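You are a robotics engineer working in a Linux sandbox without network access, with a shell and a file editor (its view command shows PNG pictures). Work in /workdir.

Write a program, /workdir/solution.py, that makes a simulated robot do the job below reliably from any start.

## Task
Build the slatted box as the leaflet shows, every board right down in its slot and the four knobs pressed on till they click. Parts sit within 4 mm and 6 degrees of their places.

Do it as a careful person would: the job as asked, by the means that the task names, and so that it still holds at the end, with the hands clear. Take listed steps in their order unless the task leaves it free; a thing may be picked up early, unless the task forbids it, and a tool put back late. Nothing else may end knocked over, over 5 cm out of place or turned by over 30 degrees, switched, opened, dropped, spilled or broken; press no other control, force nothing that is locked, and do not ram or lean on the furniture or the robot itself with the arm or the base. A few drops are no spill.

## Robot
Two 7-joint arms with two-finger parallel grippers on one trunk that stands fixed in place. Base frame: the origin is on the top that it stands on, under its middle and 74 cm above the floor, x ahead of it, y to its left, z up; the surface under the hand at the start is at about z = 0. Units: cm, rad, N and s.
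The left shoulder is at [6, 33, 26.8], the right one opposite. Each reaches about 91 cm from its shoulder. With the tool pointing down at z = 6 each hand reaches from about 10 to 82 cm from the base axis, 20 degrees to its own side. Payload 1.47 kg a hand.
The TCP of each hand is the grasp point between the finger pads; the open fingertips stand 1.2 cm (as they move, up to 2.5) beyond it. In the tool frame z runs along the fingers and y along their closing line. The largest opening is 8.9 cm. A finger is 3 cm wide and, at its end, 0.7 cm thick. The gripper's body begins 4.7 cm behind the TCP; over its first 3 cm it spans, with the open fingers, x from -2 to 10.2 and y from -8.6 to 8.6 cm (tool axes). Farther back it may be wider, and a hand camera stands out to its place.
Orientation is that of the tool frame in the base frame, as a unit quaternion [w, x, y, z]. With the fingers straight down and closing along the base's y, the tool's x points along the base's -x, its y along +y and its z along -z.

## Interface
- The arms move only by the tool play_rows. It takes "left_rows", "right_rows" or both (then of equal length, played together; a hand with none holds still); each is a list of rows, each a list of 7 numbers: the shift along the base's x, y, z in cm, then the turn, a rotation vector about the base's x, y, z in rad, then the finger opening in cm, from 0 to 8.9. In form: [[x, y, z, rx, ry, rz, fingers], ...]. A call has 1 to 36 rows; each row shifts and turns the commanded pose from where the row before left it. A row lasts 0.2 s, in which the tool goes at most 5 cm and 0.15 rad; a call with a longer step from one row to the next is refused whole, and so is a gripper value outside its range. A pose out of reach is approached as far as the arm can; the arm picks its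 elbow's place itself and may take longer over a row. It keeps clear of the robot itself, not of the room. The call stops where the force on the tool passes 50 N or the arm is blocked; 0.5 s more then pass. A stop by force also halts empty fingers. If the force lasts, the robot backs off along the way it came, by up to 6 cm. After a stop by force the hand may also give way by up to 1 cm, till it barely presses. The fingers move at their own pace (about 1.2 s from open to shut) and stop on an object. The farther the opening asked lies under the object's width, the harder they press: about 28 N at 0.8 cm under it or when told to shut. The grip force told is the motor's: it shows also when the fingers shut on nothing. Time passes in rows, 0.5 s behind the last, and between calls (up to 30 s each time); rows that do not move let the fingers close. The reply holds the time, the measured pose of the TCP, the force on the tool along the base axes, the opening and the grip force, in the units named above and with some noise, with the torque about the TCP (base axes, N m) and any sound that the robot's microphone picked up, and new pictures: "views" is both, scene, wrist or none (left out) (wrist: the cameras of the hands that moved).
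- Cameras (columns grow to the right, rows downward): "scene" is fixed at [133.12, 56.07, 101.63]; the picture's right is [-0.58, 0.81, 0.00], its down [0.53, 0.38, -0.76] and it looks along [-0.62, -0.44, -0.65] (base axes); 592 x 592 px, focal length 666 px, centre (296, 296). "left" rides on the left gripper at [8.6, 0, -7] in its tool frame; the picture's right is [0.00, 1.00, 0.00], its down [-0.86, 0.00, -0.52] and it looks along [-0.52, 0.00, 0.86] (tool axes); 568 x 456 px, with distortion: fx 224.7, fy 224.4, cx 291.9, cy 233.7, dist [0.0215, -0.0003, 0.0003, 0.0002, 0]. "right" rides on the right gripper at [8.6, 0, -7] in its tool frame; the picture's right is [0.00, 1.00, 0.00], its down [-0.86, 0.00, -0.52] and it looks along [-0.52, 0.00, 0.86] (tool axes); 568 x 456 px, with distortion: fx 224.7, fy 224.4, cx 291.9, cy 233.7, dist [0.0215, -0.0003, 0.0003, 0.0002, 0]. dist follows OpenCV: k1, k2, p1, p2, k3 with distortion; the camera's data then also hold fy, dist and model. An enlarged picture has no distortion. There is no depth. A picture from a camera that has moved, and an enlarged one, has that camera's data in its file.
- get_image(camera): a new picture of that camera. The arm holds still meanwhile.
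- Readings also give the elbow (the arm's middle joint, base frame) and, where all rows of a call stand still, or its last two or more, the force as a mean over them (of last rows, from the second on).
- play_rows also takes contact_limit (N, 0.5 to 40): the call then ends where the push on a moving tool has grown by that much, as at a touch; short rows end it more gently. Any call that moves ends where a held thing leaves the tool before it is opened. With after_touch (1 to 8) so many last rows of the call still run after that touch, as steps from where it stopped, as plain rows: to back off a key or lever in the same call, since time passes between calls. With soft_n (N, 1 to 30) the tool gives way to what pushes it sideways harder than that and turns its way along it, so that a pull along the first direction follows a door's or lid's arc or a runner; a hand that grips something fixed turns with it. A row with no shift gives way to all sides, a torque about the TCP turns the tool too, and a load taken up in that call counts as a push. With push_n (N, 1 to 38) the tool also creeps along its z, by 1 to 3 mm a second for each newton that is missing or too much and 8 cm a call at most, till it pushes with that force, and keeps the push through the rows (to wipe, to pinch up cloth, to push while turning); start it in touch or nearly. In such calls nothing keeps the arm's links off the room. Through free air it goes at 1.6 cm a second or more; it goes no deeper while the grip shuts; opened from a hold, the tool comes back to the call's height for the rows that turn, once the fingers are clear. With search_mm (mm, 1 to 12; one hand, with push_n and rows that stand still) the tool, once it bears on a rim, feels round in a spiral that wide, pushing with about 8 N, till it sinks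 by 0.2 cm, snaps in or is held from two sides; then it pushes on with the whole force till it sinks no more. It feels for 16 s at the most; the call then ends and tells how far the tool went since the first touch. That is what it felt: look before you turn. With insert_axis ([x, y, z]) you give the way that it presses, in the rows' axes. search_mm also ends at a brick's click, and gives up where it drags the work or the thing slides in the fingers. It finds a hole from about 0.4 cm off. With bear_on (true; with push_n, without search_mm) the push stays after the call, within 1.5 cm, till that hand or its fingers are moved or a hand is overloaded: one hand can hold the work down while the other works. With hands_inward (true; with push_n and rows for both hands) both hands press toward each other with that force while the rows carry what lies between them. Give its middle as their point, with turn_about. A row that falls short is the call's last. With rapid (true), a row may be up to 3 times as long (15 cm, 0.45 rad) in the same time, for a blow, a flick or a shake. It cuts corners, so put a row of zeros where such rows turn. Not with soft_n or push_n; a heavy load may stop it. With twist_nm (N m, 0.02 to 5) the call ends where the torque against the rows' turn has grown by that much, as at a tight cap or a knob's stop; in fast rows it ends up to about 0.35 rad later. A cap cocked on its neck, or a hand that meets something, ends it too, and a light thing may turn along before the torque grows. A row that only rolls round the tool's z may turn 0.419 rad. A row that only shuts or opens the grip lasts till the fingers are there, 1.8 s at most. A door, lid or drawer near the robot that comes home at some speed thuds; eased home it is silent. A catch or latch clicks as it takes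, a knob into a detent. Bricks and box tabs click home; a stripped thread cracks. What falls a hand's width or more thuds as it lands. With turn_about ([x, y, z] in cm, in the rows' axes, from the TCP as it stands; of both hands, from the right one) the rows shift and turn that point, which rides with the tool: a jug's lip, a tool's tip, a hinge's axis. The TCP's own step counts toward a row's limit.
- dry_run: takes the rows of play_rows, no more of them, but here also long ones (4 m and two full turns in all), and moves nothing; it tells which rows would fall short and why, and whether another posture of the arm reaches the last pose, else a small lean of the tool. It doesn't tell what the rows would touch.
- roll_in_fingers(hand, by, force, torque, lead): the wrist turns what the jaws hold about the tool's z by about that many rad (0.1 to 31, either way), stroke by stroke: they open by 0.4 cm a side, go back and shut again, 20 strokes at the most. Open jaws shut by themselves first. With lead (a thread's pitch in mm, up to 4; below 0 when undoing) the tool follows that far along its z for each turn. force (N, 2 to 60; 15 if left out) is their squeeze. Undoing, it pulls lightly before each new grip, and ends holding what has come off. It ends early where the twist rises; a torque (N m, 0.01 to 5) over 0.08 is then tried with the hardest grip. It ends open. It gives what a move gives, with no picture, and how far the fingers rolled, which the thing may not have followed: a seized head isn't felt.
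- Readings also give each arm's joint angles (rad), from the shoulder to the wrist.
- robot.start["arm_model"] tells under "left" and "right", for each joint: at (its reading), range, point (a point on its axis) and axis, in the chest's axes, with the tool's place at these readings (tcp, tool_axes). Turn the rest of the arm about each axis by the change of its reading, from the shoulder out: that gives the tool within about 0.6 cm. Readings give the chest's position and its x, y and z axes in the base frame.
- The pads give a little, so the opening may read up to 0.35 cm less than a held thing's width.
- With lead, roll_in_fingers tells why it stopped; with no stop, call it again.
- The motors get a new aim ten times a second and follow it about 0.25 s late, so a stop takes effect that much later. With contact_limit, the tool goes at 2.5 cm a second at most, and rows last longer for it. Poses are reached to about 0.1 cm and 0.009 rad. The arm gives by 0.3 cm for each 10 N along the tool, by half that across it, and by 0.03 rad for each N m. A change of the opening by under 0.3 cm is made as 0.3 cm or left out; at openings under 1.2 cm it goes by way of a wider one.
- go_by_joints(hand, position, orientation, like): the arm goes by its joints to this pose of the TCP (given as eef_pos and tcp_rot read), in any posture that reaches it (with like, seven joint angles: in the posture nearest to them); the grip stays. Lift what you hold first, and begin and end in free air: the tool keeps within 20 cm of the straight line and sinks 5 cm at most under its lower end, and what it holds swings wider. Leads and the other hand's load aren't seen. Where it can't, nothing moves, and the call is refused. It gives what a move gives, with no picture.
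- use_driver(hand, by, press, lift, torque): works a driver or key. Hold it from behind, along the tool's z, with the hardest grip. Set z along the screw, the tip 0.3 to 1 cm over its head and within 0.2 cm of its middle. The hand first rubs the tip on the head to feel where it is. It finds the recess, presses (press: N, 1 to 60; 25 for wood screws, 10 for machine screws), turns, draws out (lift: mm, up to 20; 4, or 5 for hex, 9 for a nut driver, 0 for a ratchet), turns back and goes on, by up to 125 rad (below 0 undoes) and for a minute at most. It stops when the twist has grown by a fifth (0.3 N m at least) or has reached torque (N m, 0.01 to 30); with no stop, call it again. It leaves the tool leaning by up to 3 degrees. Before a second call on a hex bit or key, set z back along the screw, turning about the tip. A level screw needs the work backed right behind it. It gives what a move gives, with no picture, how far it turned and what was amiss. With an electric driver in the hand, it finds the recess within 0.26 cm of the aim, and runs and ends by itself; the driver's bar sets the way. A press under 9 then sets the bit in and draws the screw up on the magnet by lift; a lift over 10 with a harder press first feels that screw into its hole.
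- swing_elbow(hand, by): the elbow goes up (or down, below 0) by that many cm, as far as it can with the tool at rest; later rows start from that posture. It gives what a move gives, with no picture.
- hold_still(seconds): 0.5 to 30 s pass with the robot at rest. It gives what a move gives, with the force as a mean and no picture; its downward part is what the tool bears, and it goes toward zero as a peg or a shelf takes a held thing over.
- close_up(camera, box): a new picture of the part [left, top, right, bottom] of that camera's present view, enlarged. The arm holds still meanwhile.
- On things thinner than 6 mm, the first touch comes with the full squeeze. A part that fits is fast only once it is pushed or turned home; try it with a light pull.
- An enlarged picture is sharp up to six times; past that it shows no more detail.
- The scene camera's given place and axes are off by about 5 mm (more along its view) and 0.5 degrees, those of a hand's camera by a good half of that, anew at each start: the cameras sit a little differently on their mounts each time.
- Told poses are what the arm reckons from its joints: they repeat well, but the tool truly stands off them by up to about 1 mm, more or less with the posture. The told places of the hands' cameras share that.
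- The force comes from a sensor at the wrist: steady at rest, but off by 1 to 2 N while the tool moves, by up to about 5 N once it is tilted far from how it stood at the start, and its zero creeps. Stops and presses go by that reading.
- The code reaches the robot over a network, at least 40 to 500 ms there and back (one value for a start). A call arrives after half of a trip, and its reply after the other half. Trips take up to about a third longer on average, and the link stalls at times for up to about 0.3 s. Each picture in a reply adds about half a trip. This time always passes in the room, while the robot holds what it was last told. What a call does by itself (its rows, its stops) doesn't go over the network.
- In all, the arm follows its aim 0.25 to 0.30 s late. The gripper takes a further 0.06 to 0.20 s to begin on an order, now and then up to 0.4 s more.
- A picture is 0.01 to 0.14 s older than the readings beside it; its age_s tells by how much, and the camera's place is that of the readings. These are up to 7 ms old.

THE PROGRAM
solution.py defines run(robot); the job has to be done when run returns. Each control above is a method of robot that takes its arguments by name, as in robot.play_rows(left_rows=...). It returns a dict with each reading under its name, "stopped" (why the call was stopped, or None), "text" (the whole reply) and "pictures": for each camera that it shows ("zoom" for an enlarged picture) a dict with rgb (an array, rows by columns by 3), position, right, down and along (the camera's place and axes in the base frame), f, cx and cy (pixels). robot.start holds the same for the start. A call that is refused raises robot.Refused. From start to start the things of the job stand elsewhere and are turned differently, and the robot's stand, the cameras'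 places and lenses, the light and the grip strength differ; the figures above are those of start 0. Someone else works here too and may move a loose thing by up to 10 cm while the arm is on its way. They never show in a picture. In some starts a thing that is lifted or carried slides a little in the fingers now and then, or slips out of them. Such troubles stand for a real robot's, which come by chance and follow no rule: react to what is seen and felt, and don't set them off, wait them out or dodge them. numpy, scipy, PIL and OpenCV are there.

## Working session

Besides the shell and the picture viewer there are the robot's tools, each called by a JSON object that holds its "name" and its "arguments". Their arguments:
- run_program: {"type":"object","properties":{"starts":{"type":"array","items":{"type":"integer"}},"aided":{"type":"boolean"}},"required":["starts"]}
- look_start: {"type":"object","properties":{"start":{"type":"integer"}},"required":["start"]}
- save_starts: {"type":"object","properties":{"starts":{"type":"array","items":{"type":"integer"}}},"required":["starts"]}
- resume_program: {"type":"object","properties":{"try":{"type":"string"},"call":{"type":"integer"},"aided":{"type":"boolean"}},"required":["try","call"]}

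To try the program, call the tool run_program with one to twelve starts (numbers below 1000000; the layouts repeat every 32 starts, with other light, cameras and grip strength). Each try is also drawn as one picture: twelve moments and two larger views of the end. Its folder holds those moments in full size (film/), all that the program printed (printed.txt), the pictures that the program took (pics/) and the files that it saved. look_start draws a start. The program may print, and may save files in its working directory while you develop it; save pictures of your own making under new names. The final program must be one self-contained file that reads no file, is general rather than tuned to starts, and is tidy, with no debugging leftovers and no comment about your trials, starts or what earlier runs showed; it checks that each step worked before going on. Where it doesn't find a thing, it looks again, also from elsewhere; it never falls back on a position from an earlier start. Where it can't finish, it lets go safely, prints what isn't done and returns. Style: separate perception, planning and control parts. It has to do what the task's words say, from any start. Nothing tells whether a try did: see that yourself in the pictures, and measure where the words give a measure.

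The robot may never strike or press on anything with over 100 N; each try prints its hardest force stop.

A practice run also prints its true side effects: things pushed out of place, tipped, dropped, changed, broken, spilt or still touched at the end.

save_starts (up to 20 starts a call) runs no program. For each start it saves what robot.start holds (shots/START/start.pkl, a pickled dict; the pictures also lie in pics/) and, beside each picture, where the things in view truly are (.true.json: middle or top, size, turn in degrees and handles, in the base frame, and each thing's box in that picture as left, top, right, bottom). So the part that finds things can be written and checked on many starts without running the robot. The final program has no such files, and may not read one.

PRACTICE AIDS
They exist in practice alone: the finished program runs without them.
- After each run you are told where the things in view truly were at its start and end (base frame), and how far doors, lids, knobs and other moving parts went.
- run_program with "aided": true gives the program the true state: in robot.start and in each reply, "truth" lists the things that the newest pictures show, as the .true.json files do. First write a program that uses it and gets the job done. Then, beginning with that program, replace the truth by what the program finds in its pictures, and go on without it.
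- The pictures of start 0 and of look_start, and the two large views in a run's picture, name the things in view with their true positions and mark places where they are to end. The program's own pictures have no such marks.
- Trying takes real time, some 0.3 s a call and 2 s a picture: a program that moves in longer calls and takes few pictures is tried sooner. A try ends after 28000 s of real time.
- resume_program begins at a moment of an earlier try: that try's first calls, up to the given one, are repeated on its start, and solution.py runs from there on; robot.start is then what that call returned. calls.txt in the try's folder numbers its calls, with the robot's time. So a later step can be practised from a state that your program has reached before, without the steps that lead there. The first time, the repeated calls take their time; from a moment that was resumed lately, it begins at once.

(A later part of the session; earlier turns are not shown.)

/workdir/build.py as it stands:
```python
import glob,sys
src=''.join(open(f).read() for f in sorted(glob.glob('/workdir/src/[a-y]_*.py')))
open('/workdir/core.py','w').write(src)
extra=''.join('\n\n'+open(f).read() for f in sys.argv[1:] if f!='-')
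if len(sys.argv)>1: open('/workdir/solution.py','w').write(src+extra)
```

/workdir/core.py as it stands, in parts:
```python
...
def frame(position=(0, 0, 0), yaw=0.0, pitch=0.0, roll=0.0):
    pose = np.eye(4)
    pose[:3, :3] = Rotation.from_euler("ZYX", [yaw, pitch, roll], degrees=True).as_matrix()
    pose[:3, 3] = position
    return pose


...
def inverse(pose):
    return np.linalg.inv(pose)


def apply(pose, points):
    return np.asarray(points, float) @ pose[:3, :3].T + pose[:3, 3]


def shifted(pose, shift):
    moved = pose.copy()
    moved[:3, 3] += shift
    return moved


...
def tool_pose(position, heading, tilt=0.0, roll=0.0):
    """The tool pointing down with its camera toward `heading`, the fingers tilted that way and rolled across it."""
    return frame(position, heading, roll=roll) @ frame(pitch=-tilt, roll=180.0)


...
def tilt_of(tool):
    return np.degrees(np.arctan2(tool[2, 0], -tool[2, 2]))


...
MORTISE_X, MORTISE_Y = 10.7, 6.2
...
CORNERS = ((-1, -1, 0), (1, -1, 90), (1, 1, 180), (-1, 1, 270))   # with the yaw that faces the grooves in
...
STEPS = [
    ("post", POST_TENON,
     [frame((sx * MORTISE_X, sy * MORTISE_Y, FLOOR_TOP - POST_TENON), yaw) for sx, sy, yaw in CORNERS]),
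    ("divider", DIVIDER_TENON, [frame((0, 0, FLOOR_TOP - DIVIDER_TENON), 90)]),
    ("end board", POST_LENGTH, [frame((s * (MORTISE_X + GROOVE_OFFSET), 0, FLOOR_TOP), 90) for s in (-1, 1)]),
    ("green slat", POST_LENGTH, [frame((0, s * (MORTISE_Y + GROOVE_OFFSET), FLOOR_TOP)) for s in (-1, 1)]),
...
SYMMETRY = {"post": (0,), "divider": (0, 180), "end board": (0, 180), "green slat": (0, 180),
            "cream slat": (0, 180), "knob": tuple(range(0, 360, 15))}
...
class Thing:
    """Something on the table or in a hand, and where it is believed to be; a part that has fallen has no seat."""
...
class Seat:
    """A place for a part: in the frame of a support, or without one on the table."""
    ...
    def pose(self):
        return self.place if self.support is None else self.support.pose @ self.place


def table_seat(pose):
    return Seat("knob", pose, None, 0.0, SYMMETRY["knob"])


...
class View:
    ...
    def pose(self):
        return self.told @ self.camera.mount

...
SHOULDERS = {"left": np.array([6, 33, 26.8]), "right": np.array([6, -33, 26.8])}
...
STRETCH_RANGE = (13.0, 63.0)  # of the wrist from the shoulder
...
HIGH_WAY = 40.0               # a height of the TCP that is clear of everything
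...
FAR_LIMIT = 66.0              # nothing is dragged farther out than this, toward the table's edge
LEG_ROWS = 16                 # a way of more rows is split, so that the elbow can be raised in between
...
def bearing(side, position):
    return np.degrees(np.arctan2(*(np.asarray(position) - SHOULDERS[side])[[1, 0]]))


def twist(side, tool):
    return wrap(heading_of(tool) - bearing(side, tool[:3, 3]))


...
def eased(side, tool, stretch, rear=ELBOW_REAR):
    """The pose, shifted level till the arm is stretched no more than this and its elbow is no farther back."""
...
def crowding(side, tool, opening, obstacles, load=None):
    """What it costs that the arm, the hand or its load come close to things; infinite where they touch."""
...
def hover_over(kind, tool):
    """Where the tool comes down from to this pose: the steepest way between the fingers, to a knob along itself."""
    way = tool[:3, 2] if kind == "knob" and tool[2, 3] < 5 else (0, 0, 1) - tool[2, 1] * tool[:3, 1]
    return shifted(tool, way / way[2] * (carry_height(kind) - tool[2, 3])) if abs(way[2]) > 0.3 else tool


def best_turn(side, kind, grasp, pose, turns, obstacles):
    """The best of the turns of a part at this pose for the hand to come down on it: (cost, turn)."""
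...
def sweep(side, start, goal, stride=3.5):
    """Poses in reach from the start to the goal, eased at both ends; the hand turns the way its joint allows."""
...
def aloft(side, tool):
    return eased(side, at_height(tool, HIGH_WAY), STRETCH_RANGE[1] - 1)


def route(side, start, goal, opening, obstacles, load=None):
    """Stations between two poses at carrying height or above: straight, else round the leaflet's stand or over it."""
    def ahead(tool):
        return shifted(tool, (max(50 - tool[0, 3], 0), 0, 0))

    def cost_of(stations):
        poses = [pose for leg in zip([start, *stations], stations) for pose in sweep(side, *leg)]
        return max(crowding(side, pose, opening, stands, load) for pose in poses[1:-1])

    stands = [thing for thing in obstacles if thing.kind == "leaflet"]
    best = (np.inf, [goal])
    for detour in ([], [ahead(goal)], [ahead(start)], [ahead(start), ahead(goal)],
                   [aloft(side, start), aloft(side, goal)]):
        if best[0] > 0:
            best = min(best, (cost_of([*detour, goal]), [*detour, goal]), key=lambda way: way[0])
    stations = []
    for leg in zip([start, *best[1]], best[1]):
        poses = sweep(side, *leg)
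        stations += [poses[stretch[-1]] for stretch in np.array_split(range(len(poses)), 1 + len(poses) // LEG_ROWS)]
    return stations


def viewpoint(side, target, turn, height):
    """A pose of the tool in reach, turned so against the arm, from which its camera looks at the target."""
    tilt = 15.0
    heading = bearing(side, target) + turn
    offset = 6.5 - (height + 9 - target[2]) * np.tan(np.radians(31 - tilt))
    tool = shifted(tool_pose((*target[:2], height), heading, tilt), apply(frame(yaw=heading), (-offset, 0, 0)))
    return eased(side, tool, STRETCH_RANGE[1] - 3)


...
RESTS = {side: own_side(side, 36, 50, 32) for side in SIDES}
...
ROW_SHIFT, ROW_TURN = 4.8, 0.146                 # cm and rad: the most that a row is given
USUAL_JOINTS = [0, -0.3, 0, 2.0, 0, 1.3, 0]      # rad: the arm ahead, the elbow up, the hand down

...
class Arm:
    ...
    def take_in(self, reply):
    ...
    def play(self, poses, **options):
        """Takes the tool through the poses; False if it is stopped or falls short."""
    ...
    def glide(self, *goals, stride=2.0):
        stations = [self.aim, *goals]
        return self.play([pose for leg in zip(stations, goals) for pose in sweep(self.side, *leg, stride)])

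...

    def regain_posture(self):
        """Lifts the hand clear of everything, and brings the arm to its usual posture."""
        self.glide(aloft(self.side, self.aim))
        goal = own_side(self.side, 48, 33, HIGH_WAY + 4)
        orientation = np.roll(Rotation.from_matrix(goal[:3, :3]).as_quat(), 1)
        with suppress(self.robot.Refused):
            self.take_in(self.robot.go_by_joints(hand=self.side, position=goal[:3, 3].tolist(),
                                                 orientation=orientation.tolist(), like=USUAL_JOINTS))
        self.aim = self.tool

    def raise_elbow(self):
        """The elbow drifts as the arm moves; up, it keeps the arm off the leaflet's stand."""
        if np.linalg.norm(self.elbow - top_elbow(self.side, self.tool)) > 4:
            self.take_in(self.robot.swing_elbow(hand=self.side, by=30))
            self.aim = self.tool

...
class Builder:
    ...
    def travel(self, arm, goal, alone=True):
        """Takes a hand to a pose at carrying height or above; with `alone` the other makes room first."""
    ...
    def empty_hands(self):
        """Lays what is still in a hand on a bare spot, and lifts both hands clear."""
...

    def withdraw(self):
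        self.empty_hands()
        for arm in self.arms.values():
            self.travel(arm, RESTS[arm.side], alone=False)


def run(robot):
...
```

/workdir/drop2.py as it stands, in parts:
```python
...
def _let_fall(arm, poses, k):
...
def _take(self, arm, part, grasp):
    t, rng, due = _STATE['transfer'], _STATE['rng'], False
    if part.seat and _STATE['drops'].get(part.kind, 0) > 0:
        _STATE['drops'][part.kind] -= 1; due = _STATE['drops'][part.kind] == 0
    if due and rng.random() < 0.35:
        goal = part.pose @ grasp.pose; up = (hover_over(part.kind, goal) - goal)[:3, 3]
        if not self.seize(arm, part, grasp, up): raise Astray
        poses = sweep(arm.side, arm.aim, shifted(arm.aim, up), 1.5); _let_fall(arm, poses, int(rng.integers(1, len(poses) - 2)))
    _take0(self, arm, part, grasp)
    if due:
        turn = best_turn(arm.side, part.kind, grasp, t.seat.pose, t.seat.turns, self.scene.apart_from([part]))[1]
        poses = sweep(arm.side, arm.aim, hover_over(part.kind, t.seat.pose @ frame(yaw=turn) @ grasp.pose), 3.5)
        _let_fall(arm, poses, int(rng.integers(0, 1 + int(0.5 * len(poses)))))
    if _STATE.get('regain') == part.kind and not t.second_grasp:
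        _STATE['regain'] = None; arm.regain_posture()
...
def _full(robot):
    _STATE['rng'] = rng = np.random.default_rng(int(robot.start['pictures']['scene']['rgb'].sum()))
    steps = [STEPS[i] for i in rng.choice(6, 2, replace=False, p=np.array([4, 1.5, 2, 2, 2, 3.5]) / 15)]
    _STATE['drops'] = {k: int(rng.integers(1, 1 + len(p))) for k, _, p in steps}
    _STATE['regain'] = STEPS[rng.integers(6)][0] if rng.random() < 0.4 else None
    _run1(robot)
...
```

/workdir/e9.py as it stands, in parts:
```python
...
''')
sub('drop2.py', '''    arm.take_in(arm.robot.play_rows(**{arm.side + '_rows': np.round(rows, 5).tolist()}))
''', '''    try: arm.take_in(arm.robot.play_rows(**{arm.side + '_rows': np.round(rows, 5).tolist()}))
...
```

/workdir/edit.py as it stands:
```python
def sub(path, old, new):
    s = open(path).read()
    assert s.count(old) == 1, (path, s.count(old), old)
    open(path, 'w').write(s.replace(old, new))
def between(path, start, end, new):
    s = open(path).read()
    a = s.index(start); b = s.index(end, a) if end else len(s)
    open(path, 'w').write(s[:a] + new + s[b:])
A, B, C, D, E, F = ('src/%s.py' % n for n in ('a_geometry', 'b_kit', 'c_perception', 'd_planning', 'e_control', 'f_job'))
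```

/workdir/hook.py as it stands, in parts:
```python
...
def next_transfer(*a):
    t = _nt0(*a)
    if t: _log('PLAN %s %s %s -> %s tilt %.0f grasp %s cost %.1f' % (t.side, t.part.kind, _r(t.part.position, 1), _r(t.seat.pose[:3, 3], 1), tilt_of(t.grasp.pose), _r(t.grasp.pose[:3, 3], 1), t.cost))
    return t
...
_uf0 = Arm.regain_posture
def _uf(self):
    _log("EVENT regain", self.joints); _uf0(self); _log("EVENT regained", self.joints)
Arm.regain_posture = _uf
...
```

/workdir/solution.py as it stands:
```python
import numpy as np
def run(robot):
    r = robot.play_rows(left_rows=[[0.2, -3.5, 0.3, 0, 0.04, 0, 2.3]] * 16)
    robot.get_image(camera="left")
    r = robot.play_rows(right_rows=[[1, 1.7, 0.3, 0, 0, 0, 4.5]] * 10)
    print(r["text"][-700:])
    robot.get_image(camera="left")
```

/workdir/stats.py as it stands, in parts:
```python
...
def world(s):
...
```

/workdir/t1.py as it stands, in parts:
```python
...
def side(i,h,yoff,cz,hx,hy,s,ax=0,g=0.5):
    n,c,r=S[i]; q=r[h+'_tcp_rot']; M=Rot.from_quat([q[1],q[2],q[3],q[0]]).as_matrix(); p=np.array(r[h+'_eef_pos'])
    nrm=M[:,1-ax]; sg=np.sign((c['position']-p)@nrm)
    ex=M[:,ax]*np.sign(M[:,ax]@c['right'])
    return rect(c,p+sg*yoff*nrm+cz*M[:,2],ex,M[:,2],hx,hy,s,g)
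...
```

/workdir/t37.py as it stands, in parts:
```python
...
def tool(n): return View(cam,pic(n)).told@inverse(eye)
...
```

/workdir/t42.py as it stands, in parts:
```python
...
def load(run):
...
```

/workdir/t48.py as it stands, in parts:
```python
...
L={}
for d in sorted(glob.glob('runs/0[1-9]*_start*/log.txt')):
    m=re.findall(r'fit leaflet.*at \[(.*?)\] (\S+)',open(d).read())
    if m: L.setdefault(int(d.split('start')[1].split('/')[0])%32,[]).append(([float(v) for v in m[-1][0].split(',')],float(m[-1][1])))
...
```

{"name": "resume_program", "arguments": {"try": "026_start173", "call": 402}}

```text
start 173: the program ran to its end; ended at 871 s after 4 calls; force stops 0; side effects: none; picture: runs/028_start173/film.png
truly, at the start (base frame, cm): mortised floor board middle [50.9, -5.9, 0.9], turned 4.0 degrees; corner post middle [42.3, 21.0, 6.8], turned 172.0 degrees; corner post middle [43.2, 27.1, 6.8], turned 82.0 degrees; corner post middle [37.0, 28.0, 6.8], turned 172.0 degrees; corner post middle [36.1, 21.9, 6.8], turned -98.0 degrees; side slat middle [57.2, -29.5, 2.8], turned 85.0 degrees; side slat middle [65.6, -30.2, 2.8], turned 85.0 degrees; side slat middle [61.4, -29.8, 2.8], turned 85.0 degrees; side slat middle [53.1, -29.1, 2.8], turned 85.0 degrees; end board middle [57.7, 11.3, 5.4], turned 166.0 degrees; end board middle [59.9, 19.6, 5.4], turned 166.0 degrees; divider board middle [58.8, 15.4, 5.4], turned 166.0 degrees; post knob middle [44.6, -27.1, 1.2], turned 58.0 degrees; post knob middle [37.6, -39.0, 1.2], turned -64.0 degrees; post knob middle [34.9, -32.1, 1.2], turned -125.0 degrees; post knob middle [38.9, -19.7, 1.2], turned 166.0 degrees
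truly, at the end (base frame, cm): mortised floor board middle [50.9, -5.9, 0.9], turned 4.0 degrees; corner post middle [39.8, -0.5, 6.4], turned -86.0 degrees; corner post middle [61.1, 1.0, 6.4], turned -176.0 degrees; corner post middle [40.7, -12.8, 6.4], turned 4.0 degrees; corner post middle [62.0, -11.3, 6.4], turned 94.0 degrees; side slat middle [50.5, 0.5, 4.1], turned 4.0 degrees; side slat middle [51.4, -12.4, 4.1], turned -176.0 degrees; side slat middle [51.5, -12.3, 8.7], turned -176.0 degrees; side slat middle [50.5, 0.6, 8.7], turned 4.0 degrees; end board middle [39.9, -6.7, 6.4], turned 94.0 degrees; end board middle [61.9, -5.2, 6.4], turned 94.0 degrees; divider board middle [50.9, -5.9, 5.2], turned 94.0 degrees; post knob middle [61.1, 1.0, 12.4], turned 77.0 degrees; post knob middle [39.8, -0.5, 12.4], turned 3.0 degrees; post knob middle [40.7, -12.8, 12.4], turned -92.0 degrees; post knob middle [62.0, -11.3, 12.4], turned 165.0 degrees
, 0.949, -0.003, -0.315]
left_wrist_force: [0.8, 0.4, 2.0]
left_torque: [-0.13, -0.12, 0.0]
left_opening: 2.27
left_finger_force: 0.0
left_joint angles: [0.417, 0.723, 0.546, 0.737, 0.178, 2.162, 0.983]
left_elbow: [25.7, 21.31, 45.8]
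right_eef_pos: [45.98, -32.89, 35.06]
right_tcp_rot: [0.002, 1.0, 0.001, -0.003]
right_wrist_force: [0.0, 0.7, 0.2]
right_torque: [-0.12, 0.01, -0.03]
right_opening: 4.51
right_finger_force: 0.0
right_joint angles: [-0.283, -0.269, 0.244, 1.958, 0.061, 1.449, -0.056]
right_elbow: [3.58, -31.01, 56.38]
right joints allow a turn about the tool's z of: [4.014, -3.142]
chest position: [0.0, 0.01, 26.8]
chest axes: [[1.0, 0.0, 0.0], [0.0, 1.0, 0.0], [0.0, 0.0, 1.0]]
```

```bash
cd /workdir && ls runs/028_start173/pics; python -c "
import cv2,glob,numpy as np
cv2.imwrite('pics/a.png',np.hstack([cv2.imread(f) for f in sorted(glob.glob('runs/028_start173/pics/*left.png'))]))"
```

```text
456_left.json
456_left.png
458_left.json
458_left.png
```

View /workdir/pics/a.png

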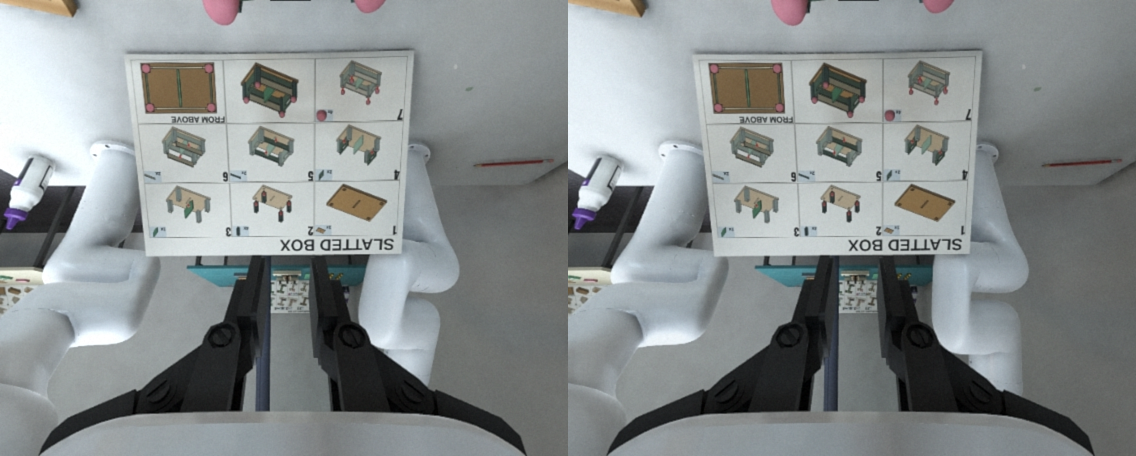

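```bash
cd /workdir && python - <<'E'
import glob,json,numpy as np
fs=sorted(glob.glob('runs/026_start172/pics/*_zoom.json'))
print(json.load(open(fs[-1])).keys())
for f in fs[-48:]:
    j=json.load(open(f)); p=np.array(j['position'])
    if p[2]<70: print(f[-13:-10],p.round(0).tolist(),end='; ')
E
sed -n '/^3[5-9][0-9]/p' runs/026_start172/calls.txt | awk '{printf "%s:%s:%s ", $1,$2,substr($4,1,2)}'
```

```text
dict_keys(['position', 'right', 'down', 'along', 'f', 'cx', 'cy', 'age_s'])
390 [68.0, -4.0, 27.0]; 397 [68.0, -4.0, 33.0]; 400 [53.0, -11.0, 33.0]; 406 [67.0, 9.0, 33.0]; 409 [67.0, 9.0, 27.0]; 416 [67.0, 9.0, 33.0]; 419 [61.0, -9.0, 31.0]; 425 [70.0, -4.0, 31.0]; 428 [70.0, -4.0, 25.0]; 435 [70.0, -4.0, 31.0]; 438 [62.0, 27.0, 44.0]; 440 [62.0, -27.0, 44.0]; 444 [50.0, -34.0, 26.0]; 451 [75.0, -1.0, 26.0]; 471 [40.0, -6.0, 26.0]; 481 [58.0, -3.0, 34.0]; 484 [66.0, 12.0, 34.0]; 488 [52.0, -4.0, 34.0]; 491 [60.0, 11.0, 34.0]; 496 [45.0, -22.0, 25.0]; 503 [75.0, 5.0, 25.0]; 518 [52.0, -4.0, 34.0]; 522 [61.0, 11.0, 34.0]; 526 [52.0, -4.0, 34.0]; 529 [60.0, 11.0, 34.0]; 535 [50.0, -42.0, 25.0]; 544 [51.0, 13.0, 25.0]; 562 [52.0, -4.0, 34.0]; 565 [61.0, 11.0, 34.0]; 570 [52.0, -4.0, 34.0]; 573 [61.0, 11.0, 34.0]; 350:724.9:cl 351:726.0:cl 352:735.6:pl 353:735.8:cl 354:739.2:pl 355:742.1:pl 356:743.5:pl 357:747.2:pl 358:750.8:pl 359:750.9:cl 360:752.0:cl 361:755.0:pl 362:755.1:cl 363:756.4:cl 364:759.3:pl 365:764.6:pl 366:765.9:pl 367:768.4:pl 368:768.5:cl 369:769.8:cl 370:777.7:pl 371:777.8:cl 372:781.2:pl 373:784.3:pl 374:785.8:pl 375:789.5:pl 376:793.0:pl 377:793.2:cl 378:794.5:cl 379:797.7:pl 380:797.9:cl 381:799.3:cl 382:802.0:pl 383:807.1:pl 384:808.4:pl 385:810.9:pl 386:811.0:cl 387:812.4:cl 388:816.8:pl 389:817.0:cl 390:819.7:pl 391:819.9:cl 392:828.6:pl 393:829.6:sw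 394:832.0:pl 395:832.2:cl 396:835.0:pl 397:838.0:pl 398:839.5:pl 399:842.8:pl 
```

```bash
cd /workdir && python - <<'E'
from edit import *
between(D,'def route(side','def viewpoint','''def risk_of_loss(poses, floor):
    """How much of a way is where a knob, if it fell, would be lost in the box or over the table's edge."""
    points = np.array([pose[:3, 3] for pose in poses])
    outside = np.maximum(np.abs(apply(inverse(floor.pose), points)[:, :2]) - (MORTISE_X, MORTISE_Y), 0)
    risks = np.maximum(1 - np.linalg.norm(outside, axis=1) / 6, (points[:, 0] - FAR_LIMIT) / 6)
    return np.clip(risks[1:], 0.02, 1) @ np.linalg.norm(np.diff(points, axis=0), axis=1)


def ways_round(side, start, goal, floor):
    """Detours past one or two corners of the box."""
    corners = [apply(floor.pose, (sx * (MORTISE_X + 6), sy * (MORTISE_Y + 6), goal[2, 3])) for sx, sy, _ in CORNERS]
    straight = sweep(side, start, goal)
    for first, turns in itertools.product(range(4), ((0,), (0, 1), (0, -1))):
        poses = [straight[len(straight) * (k + 1) // (len(turns) + 1)] for k in range(len(turns))]
        places = [corners[(first + turn) % 4] for turn in turns]
        yield [eased(side, tool_pose(place, bearing(side, place) + twist(side, pose), tilt_of(pose)),
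                     STRETCH_RANGE[1] - 1) for place, pose in zip(places, poses)]


def route(side, start, goal, opening, obstacles, load=None):
    """Stations between two poses at carrying height or above: straight, else round the leaflet's stand or over it.

    A knob is carried round the box, as the hands can't reach into that.
    """
    def ahead(tool):
        return shifted(tool, (max(50 - tool[0, 3], 0), 0, 0))

    stands = [thing for thing in obstacles if thing.kind == "leaflet"]
    boxes = [thing for thing in obstacles if thing.kind == "floor" and load and load[0].kind == "knob"]
    detours = [[], [ahead(goal)], [ahead(start)], [ahead(start), ahead(goal)], [aloft(side, start), aloft(side, goal)],
               *(way for floor in boxes for way in ways_round(side, start, goal, floor))]
    best = (np.inf, [goal])
    for stations in ([*detour, goal] for detour in detours):
        poses = [pose for leg in zip([start, *stations], stations) for pose in sweep(side, *leg)]
        cost = sum(risk_of_loss(poses, floor) / 3 for floor in boxes)
        if cost < best[0]:
            cost += max(crowding(side, pose, opening, stands, load) for pose in poses[1:-1])
            best = min(best, (cost, stations), key=lambda way: way[0])
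    stations = []
    for leg in zip([start, *best[1]], best[1]):
        poses = sweep(side, *leg)
        stations += [poses[stretch[-1]] for stretch in np.array_split(range(len(poses)), 1 + len(poses) // LEG_ROWS)]
    return stations


''')
between(E,'    def regain_posture','    def raise_elbow','''    def regain_posture(self, facing=0.0):
        """Lifts the hand clear of everything, and brings the arm to its usual posture, facing this way."""
        self.glide(aloft(self.side, self.aim))
        goal = frame(SHOULDERS[self.side] * (1, 1, 0), facing) @ tool_pose((42, 0, HIGH_WAY + 4), 0)
        orientation = np.roll(Rotation.from_matrix(goal[:3, :3]).as_quat(), 1)
        with suppress(self.robot.Refused):
            self.take_in(self.robot.go_by_joints(hand=self.side, position=goal[:3, 3].tolist(),
                                                 orientation=orientation.tolist(),
                                                 like=[float(np.radians(facing)), *USUAL_JOINTS]))
        self.aim = self.tool

''')
sub(E,"USUAL_JOINTS = [0, -0.3, 0, 2.0, 0, 1.3, 0]      # rad: the arm ahead, the elbow up, the hand down","USUAL_JOINTS = [-0.3, 0, 2.0, 0, 1.3, 0]         # rad, from the second joint on: the elbow up, the hand down")
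sub(F,'''    def withdraw(self):
        self.empty_hands()
        for arm in self.arms.values():
            self.travel(arm, RESTS[arm.side], alone=False)
''','''    def withdraw(self):
        """Leaves the hands empty and high, and the right shoulder's housing turned away from the leaflet's stand."""
        self.empty_hands()
        self.travel(self.arms["left"], RESTS["left"], alone=False)
        self.arms["right"].regain_posture(facing=25)
''')
E
sed -i 's/^def _uf(self):/def _uf(self, **k):/; s/_uf0(self); /_uf0(self, **k); /' hook.py
python build.py; awk 'length>120{print FILENAME": "FNR}' src/*.py
cat > t49.py <<'E'
from dv import *
import sys,glob,re
L={}
for d in sorted(glob.glob('runs/0[1-9]*_start*/log.txt')):
    m=re.findall(r'fit leaflet.*at \[(.*?)\] (\S+)',open(d).read())
    if m: L[int(d.split('start')[1].split('/')[0])%32]=frame([float(v) for v in m[-1][0].split(',')],float(m[-1][1]))
ims=[]
for s in [int(a) for a in sys.argv[1:]]:
    W=stats.world(s)+[Thing('leaflet',L[s])]; fl=[t for t in W if t.kind=='floor'][0]
    W=[t for t in W if t.kind not in SYMMETRY or t.kind=='knob']
    for kind,depth,places in STEPS[:-1]: W+=[Thing(kind,fl.pose@p) for p in places]
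    im=np.full((260,320,3),255,np.uint8); px=lambda p:np.column_stack([(45-p[:,1])*3,(85-p[:,0])*3]).astype(np.int32)
    for t in W: cv2.polylines(im,[cv2.convexHull(px(t.corners()))],True,(150,150,150))
    cv2.line(im,(0,39),(320,39),(0,0,0))
    for t in W:
        if t.kind=='knob': t.seat=table_seat(t.pose)
    kind,depth,places=STEPS[-1]; seats=[Seat(kind,p,fl,depth,SYMMETRY[kind]) for p in places]; o='%2d'%s
    for c in ((255,0,0),(0,160,0),(0,0,255),(200,0,200)):
        parts=[t for t in W if t.kind==kind and t.seat not in seats]
        unf=[q for q in seats if all(t.seat is not q for t in W)]
        tr=parts and next_transfer(W,parts,unf,unf)
        if not tr: break
        _,turn=best_turn(tr.side,kind,tr.grasp,tr.seat.pose,tr.seat.turns,[t for t in W if t is not tr.part])
        a=hover_over(kind,tr.part.pose@frame(yaw=tr.pick_turn)@tr.grasp.pose); b=hover_over(kind,tr.seat.pose@frame(yaw=turn)@tr.grasp.pose)
        t0=time.time(); st=route(tr.side,a,b,2.9,W,(tr.part,tr.grasp))
        poses=[a]+[p for leg in zip([a,*st],st) for p in sweep(tr.side,*leg)]
        o+=' %s %.0f>%.0f cr%.0f %.1fs;'%(tr.side[0],risk_of_loss(sweep(tr.side,a,b),fl),risk_of_loss(poses,fl),max(crowding(tr.side,p,2.9,[t for t in W if t.kind=='leaflet']) for p in poses),time.time()-t0)
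        cv2.polylines(im,[px(np.array([p[:3,3] for p in poses]))],False,c)
        tr.part.pose=tr.seat.pose@frame(yaw=turn); tr.part.seat=tr.seat
    print(o,flush=True); cv2.putText(im,str(s),(5,20),0,.6,(0,0,255),2); ims.append(im)
cv2.imwrite('pics/a.png',np.vstack([np.hstack(ims[i:i+4]) for i in range(0,len(ims),4)]))
E
python t49.py 0 1 2 3 4 5 6 7 8 9 10 12
```

```text
 0 r 26>11 cr0 0.2s; r 7>6 cr0 0.1s; r 5>4 cr0 0.1s; r 12>5 cr0 0.1s;
 1 r 27>8 cr0 0.2s; r 5>5 cr0 0.1s; r 26>5 cr0 0.2s; r 5>5 cr0 0.1s;
 2 l 21>11 cr0 0.2s; l 18>5 cr0 0.1s; r 5>5 cr0 0.1s; l 5>5 cr0 0.1s;
 3 l 28>14 cr0 0.2s; r 7>6 cr0 0.1s; r 16>5 cr0 0.1s; r 5>4 cr0 0.1s;
 4 l 22>7 cr0 0.1s; r 6>5 cr0 0.1s; r 14>5 cr0 0.1s; l 4>4 cr0 0.1s;
 5 r 28>10 cr0 0.1s; r 5>5 cr0 0.1s; r 10>5 cr0 0.1s; l 7>5 cr0 0.1s;
 6 r 18>11 cr0 0.2s; l 22>5 cr0 0.2s; r 9>5 cr0 0.1s; r 5>5 cr0 0.1s;
 7 r 19>11 cr0 0.1s; r 15>5 cr0 0.1s; r 5>5 cr0 0.1s; l 5>4 cr0 0.1s;
 8 r 4>4 cr0 0.1s; r 18>11 cr0 0.1s; r 12>5 cr0 0.1s; r 19>7 cr0 0.2s;
 9 r 18>10 cr0 0.2s; r 5>5 cr0 0.1s; r 6>5 cr0 0.1s; r 17>5 cr0 0.2s;
10 r 16>11 cr0 0.1s; l 18>5 cr0 0.1s; r 5>4 cr0 0.1s; r 6>5 cr0 0.1s;
12 r 7>6 cr0 0.1s; l 29>12 cr0 0.2s; r 15>5 cr0 0.1s; r 4>4 cr0 0.1s;
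```

View /workdir/pics/a.png

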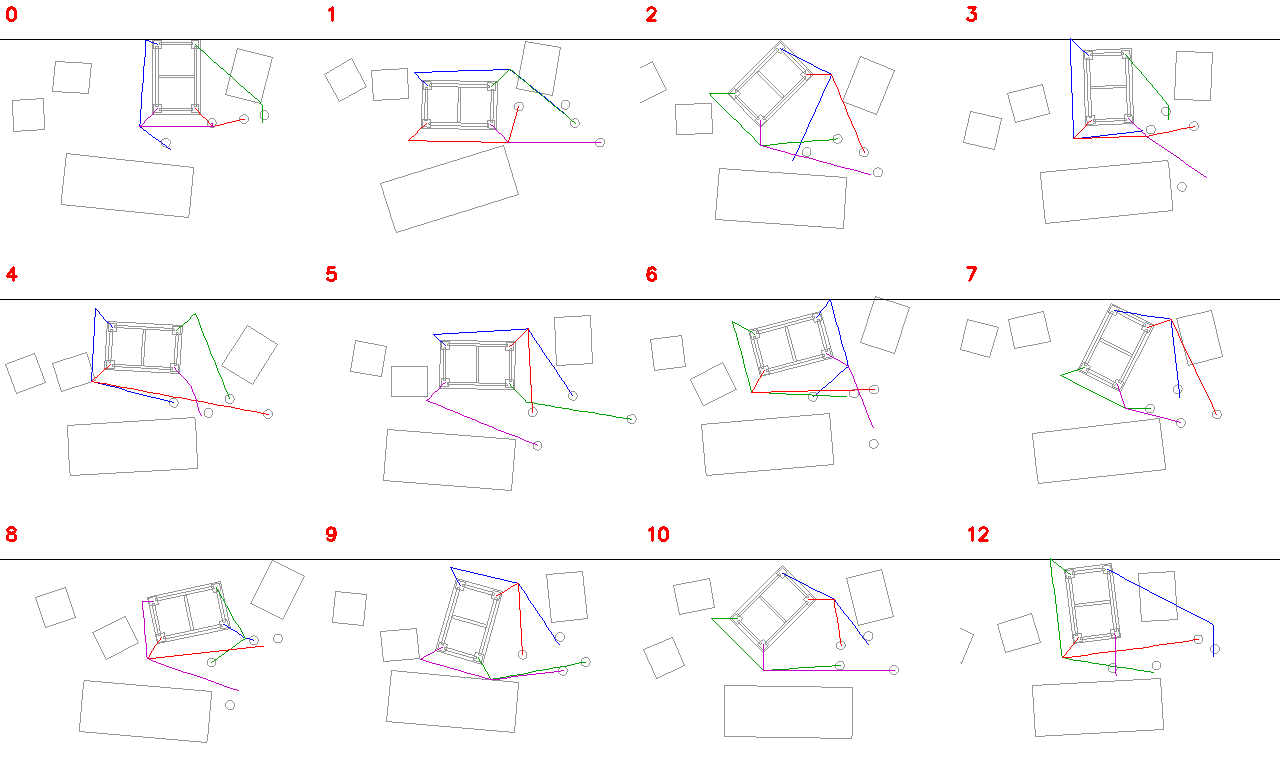

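```bash
cd /workdir && python - <<'E'
s=open('drop2.py').read()
s=s.replace('''        poses = sweep(arm.side, arm.aim, hover_over(part.kind, t.seat.pose @ frame(yaw=turn) @ grasp.pose), 3.5)
        _let_fall(arm, poses, int(rng.integers(0, 1 + int(0.5 * len(poses)))))''','''        stations = route(arm.side, arm.aim, hover_over(part.kind, t.seat.pose @ frame(yaw=turn) @ grasp.pose), round(arm.opening, 1), self.scene.things, arm.load)
        legs = [sweep(arm.side, *leg, 3.5) for leg in zip([arm.aim, *stations], stations)]
        k = int(rng.integers(0, 1 + int(0.65 * sum(map(len, legs)))))
        for poses in legs:
            if k < len(poses): _let_fall(arm, poses, k)
            arm.play(poses); arm.raise_elbow(); k -= len(poses)''')
s=s.replace("if due and rng.random() < 0.35:","if due and rng.random() < 0.15:")
s=s.replace("steps = [STEPS[i] for i in rng.choice(6, 2, replace=False, p=np.array([4, 1.5, 2, 2, 2, 3.5]) / 15)]","steps = [STEPS[rng.choice(5, p=np.array([3, 1.5, 2.5, 2, 3]) / 12)], STEPS[5]]")
s=s.replace("if rng.random() < 0.4 else None","if rng.random() < 0.0 else None")
open('drop3.py','w').write(s)
E
python build.py hook.py drop3.py; rm -rf src_v25; cp -r src src_v25
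```

```text
(no output)
```

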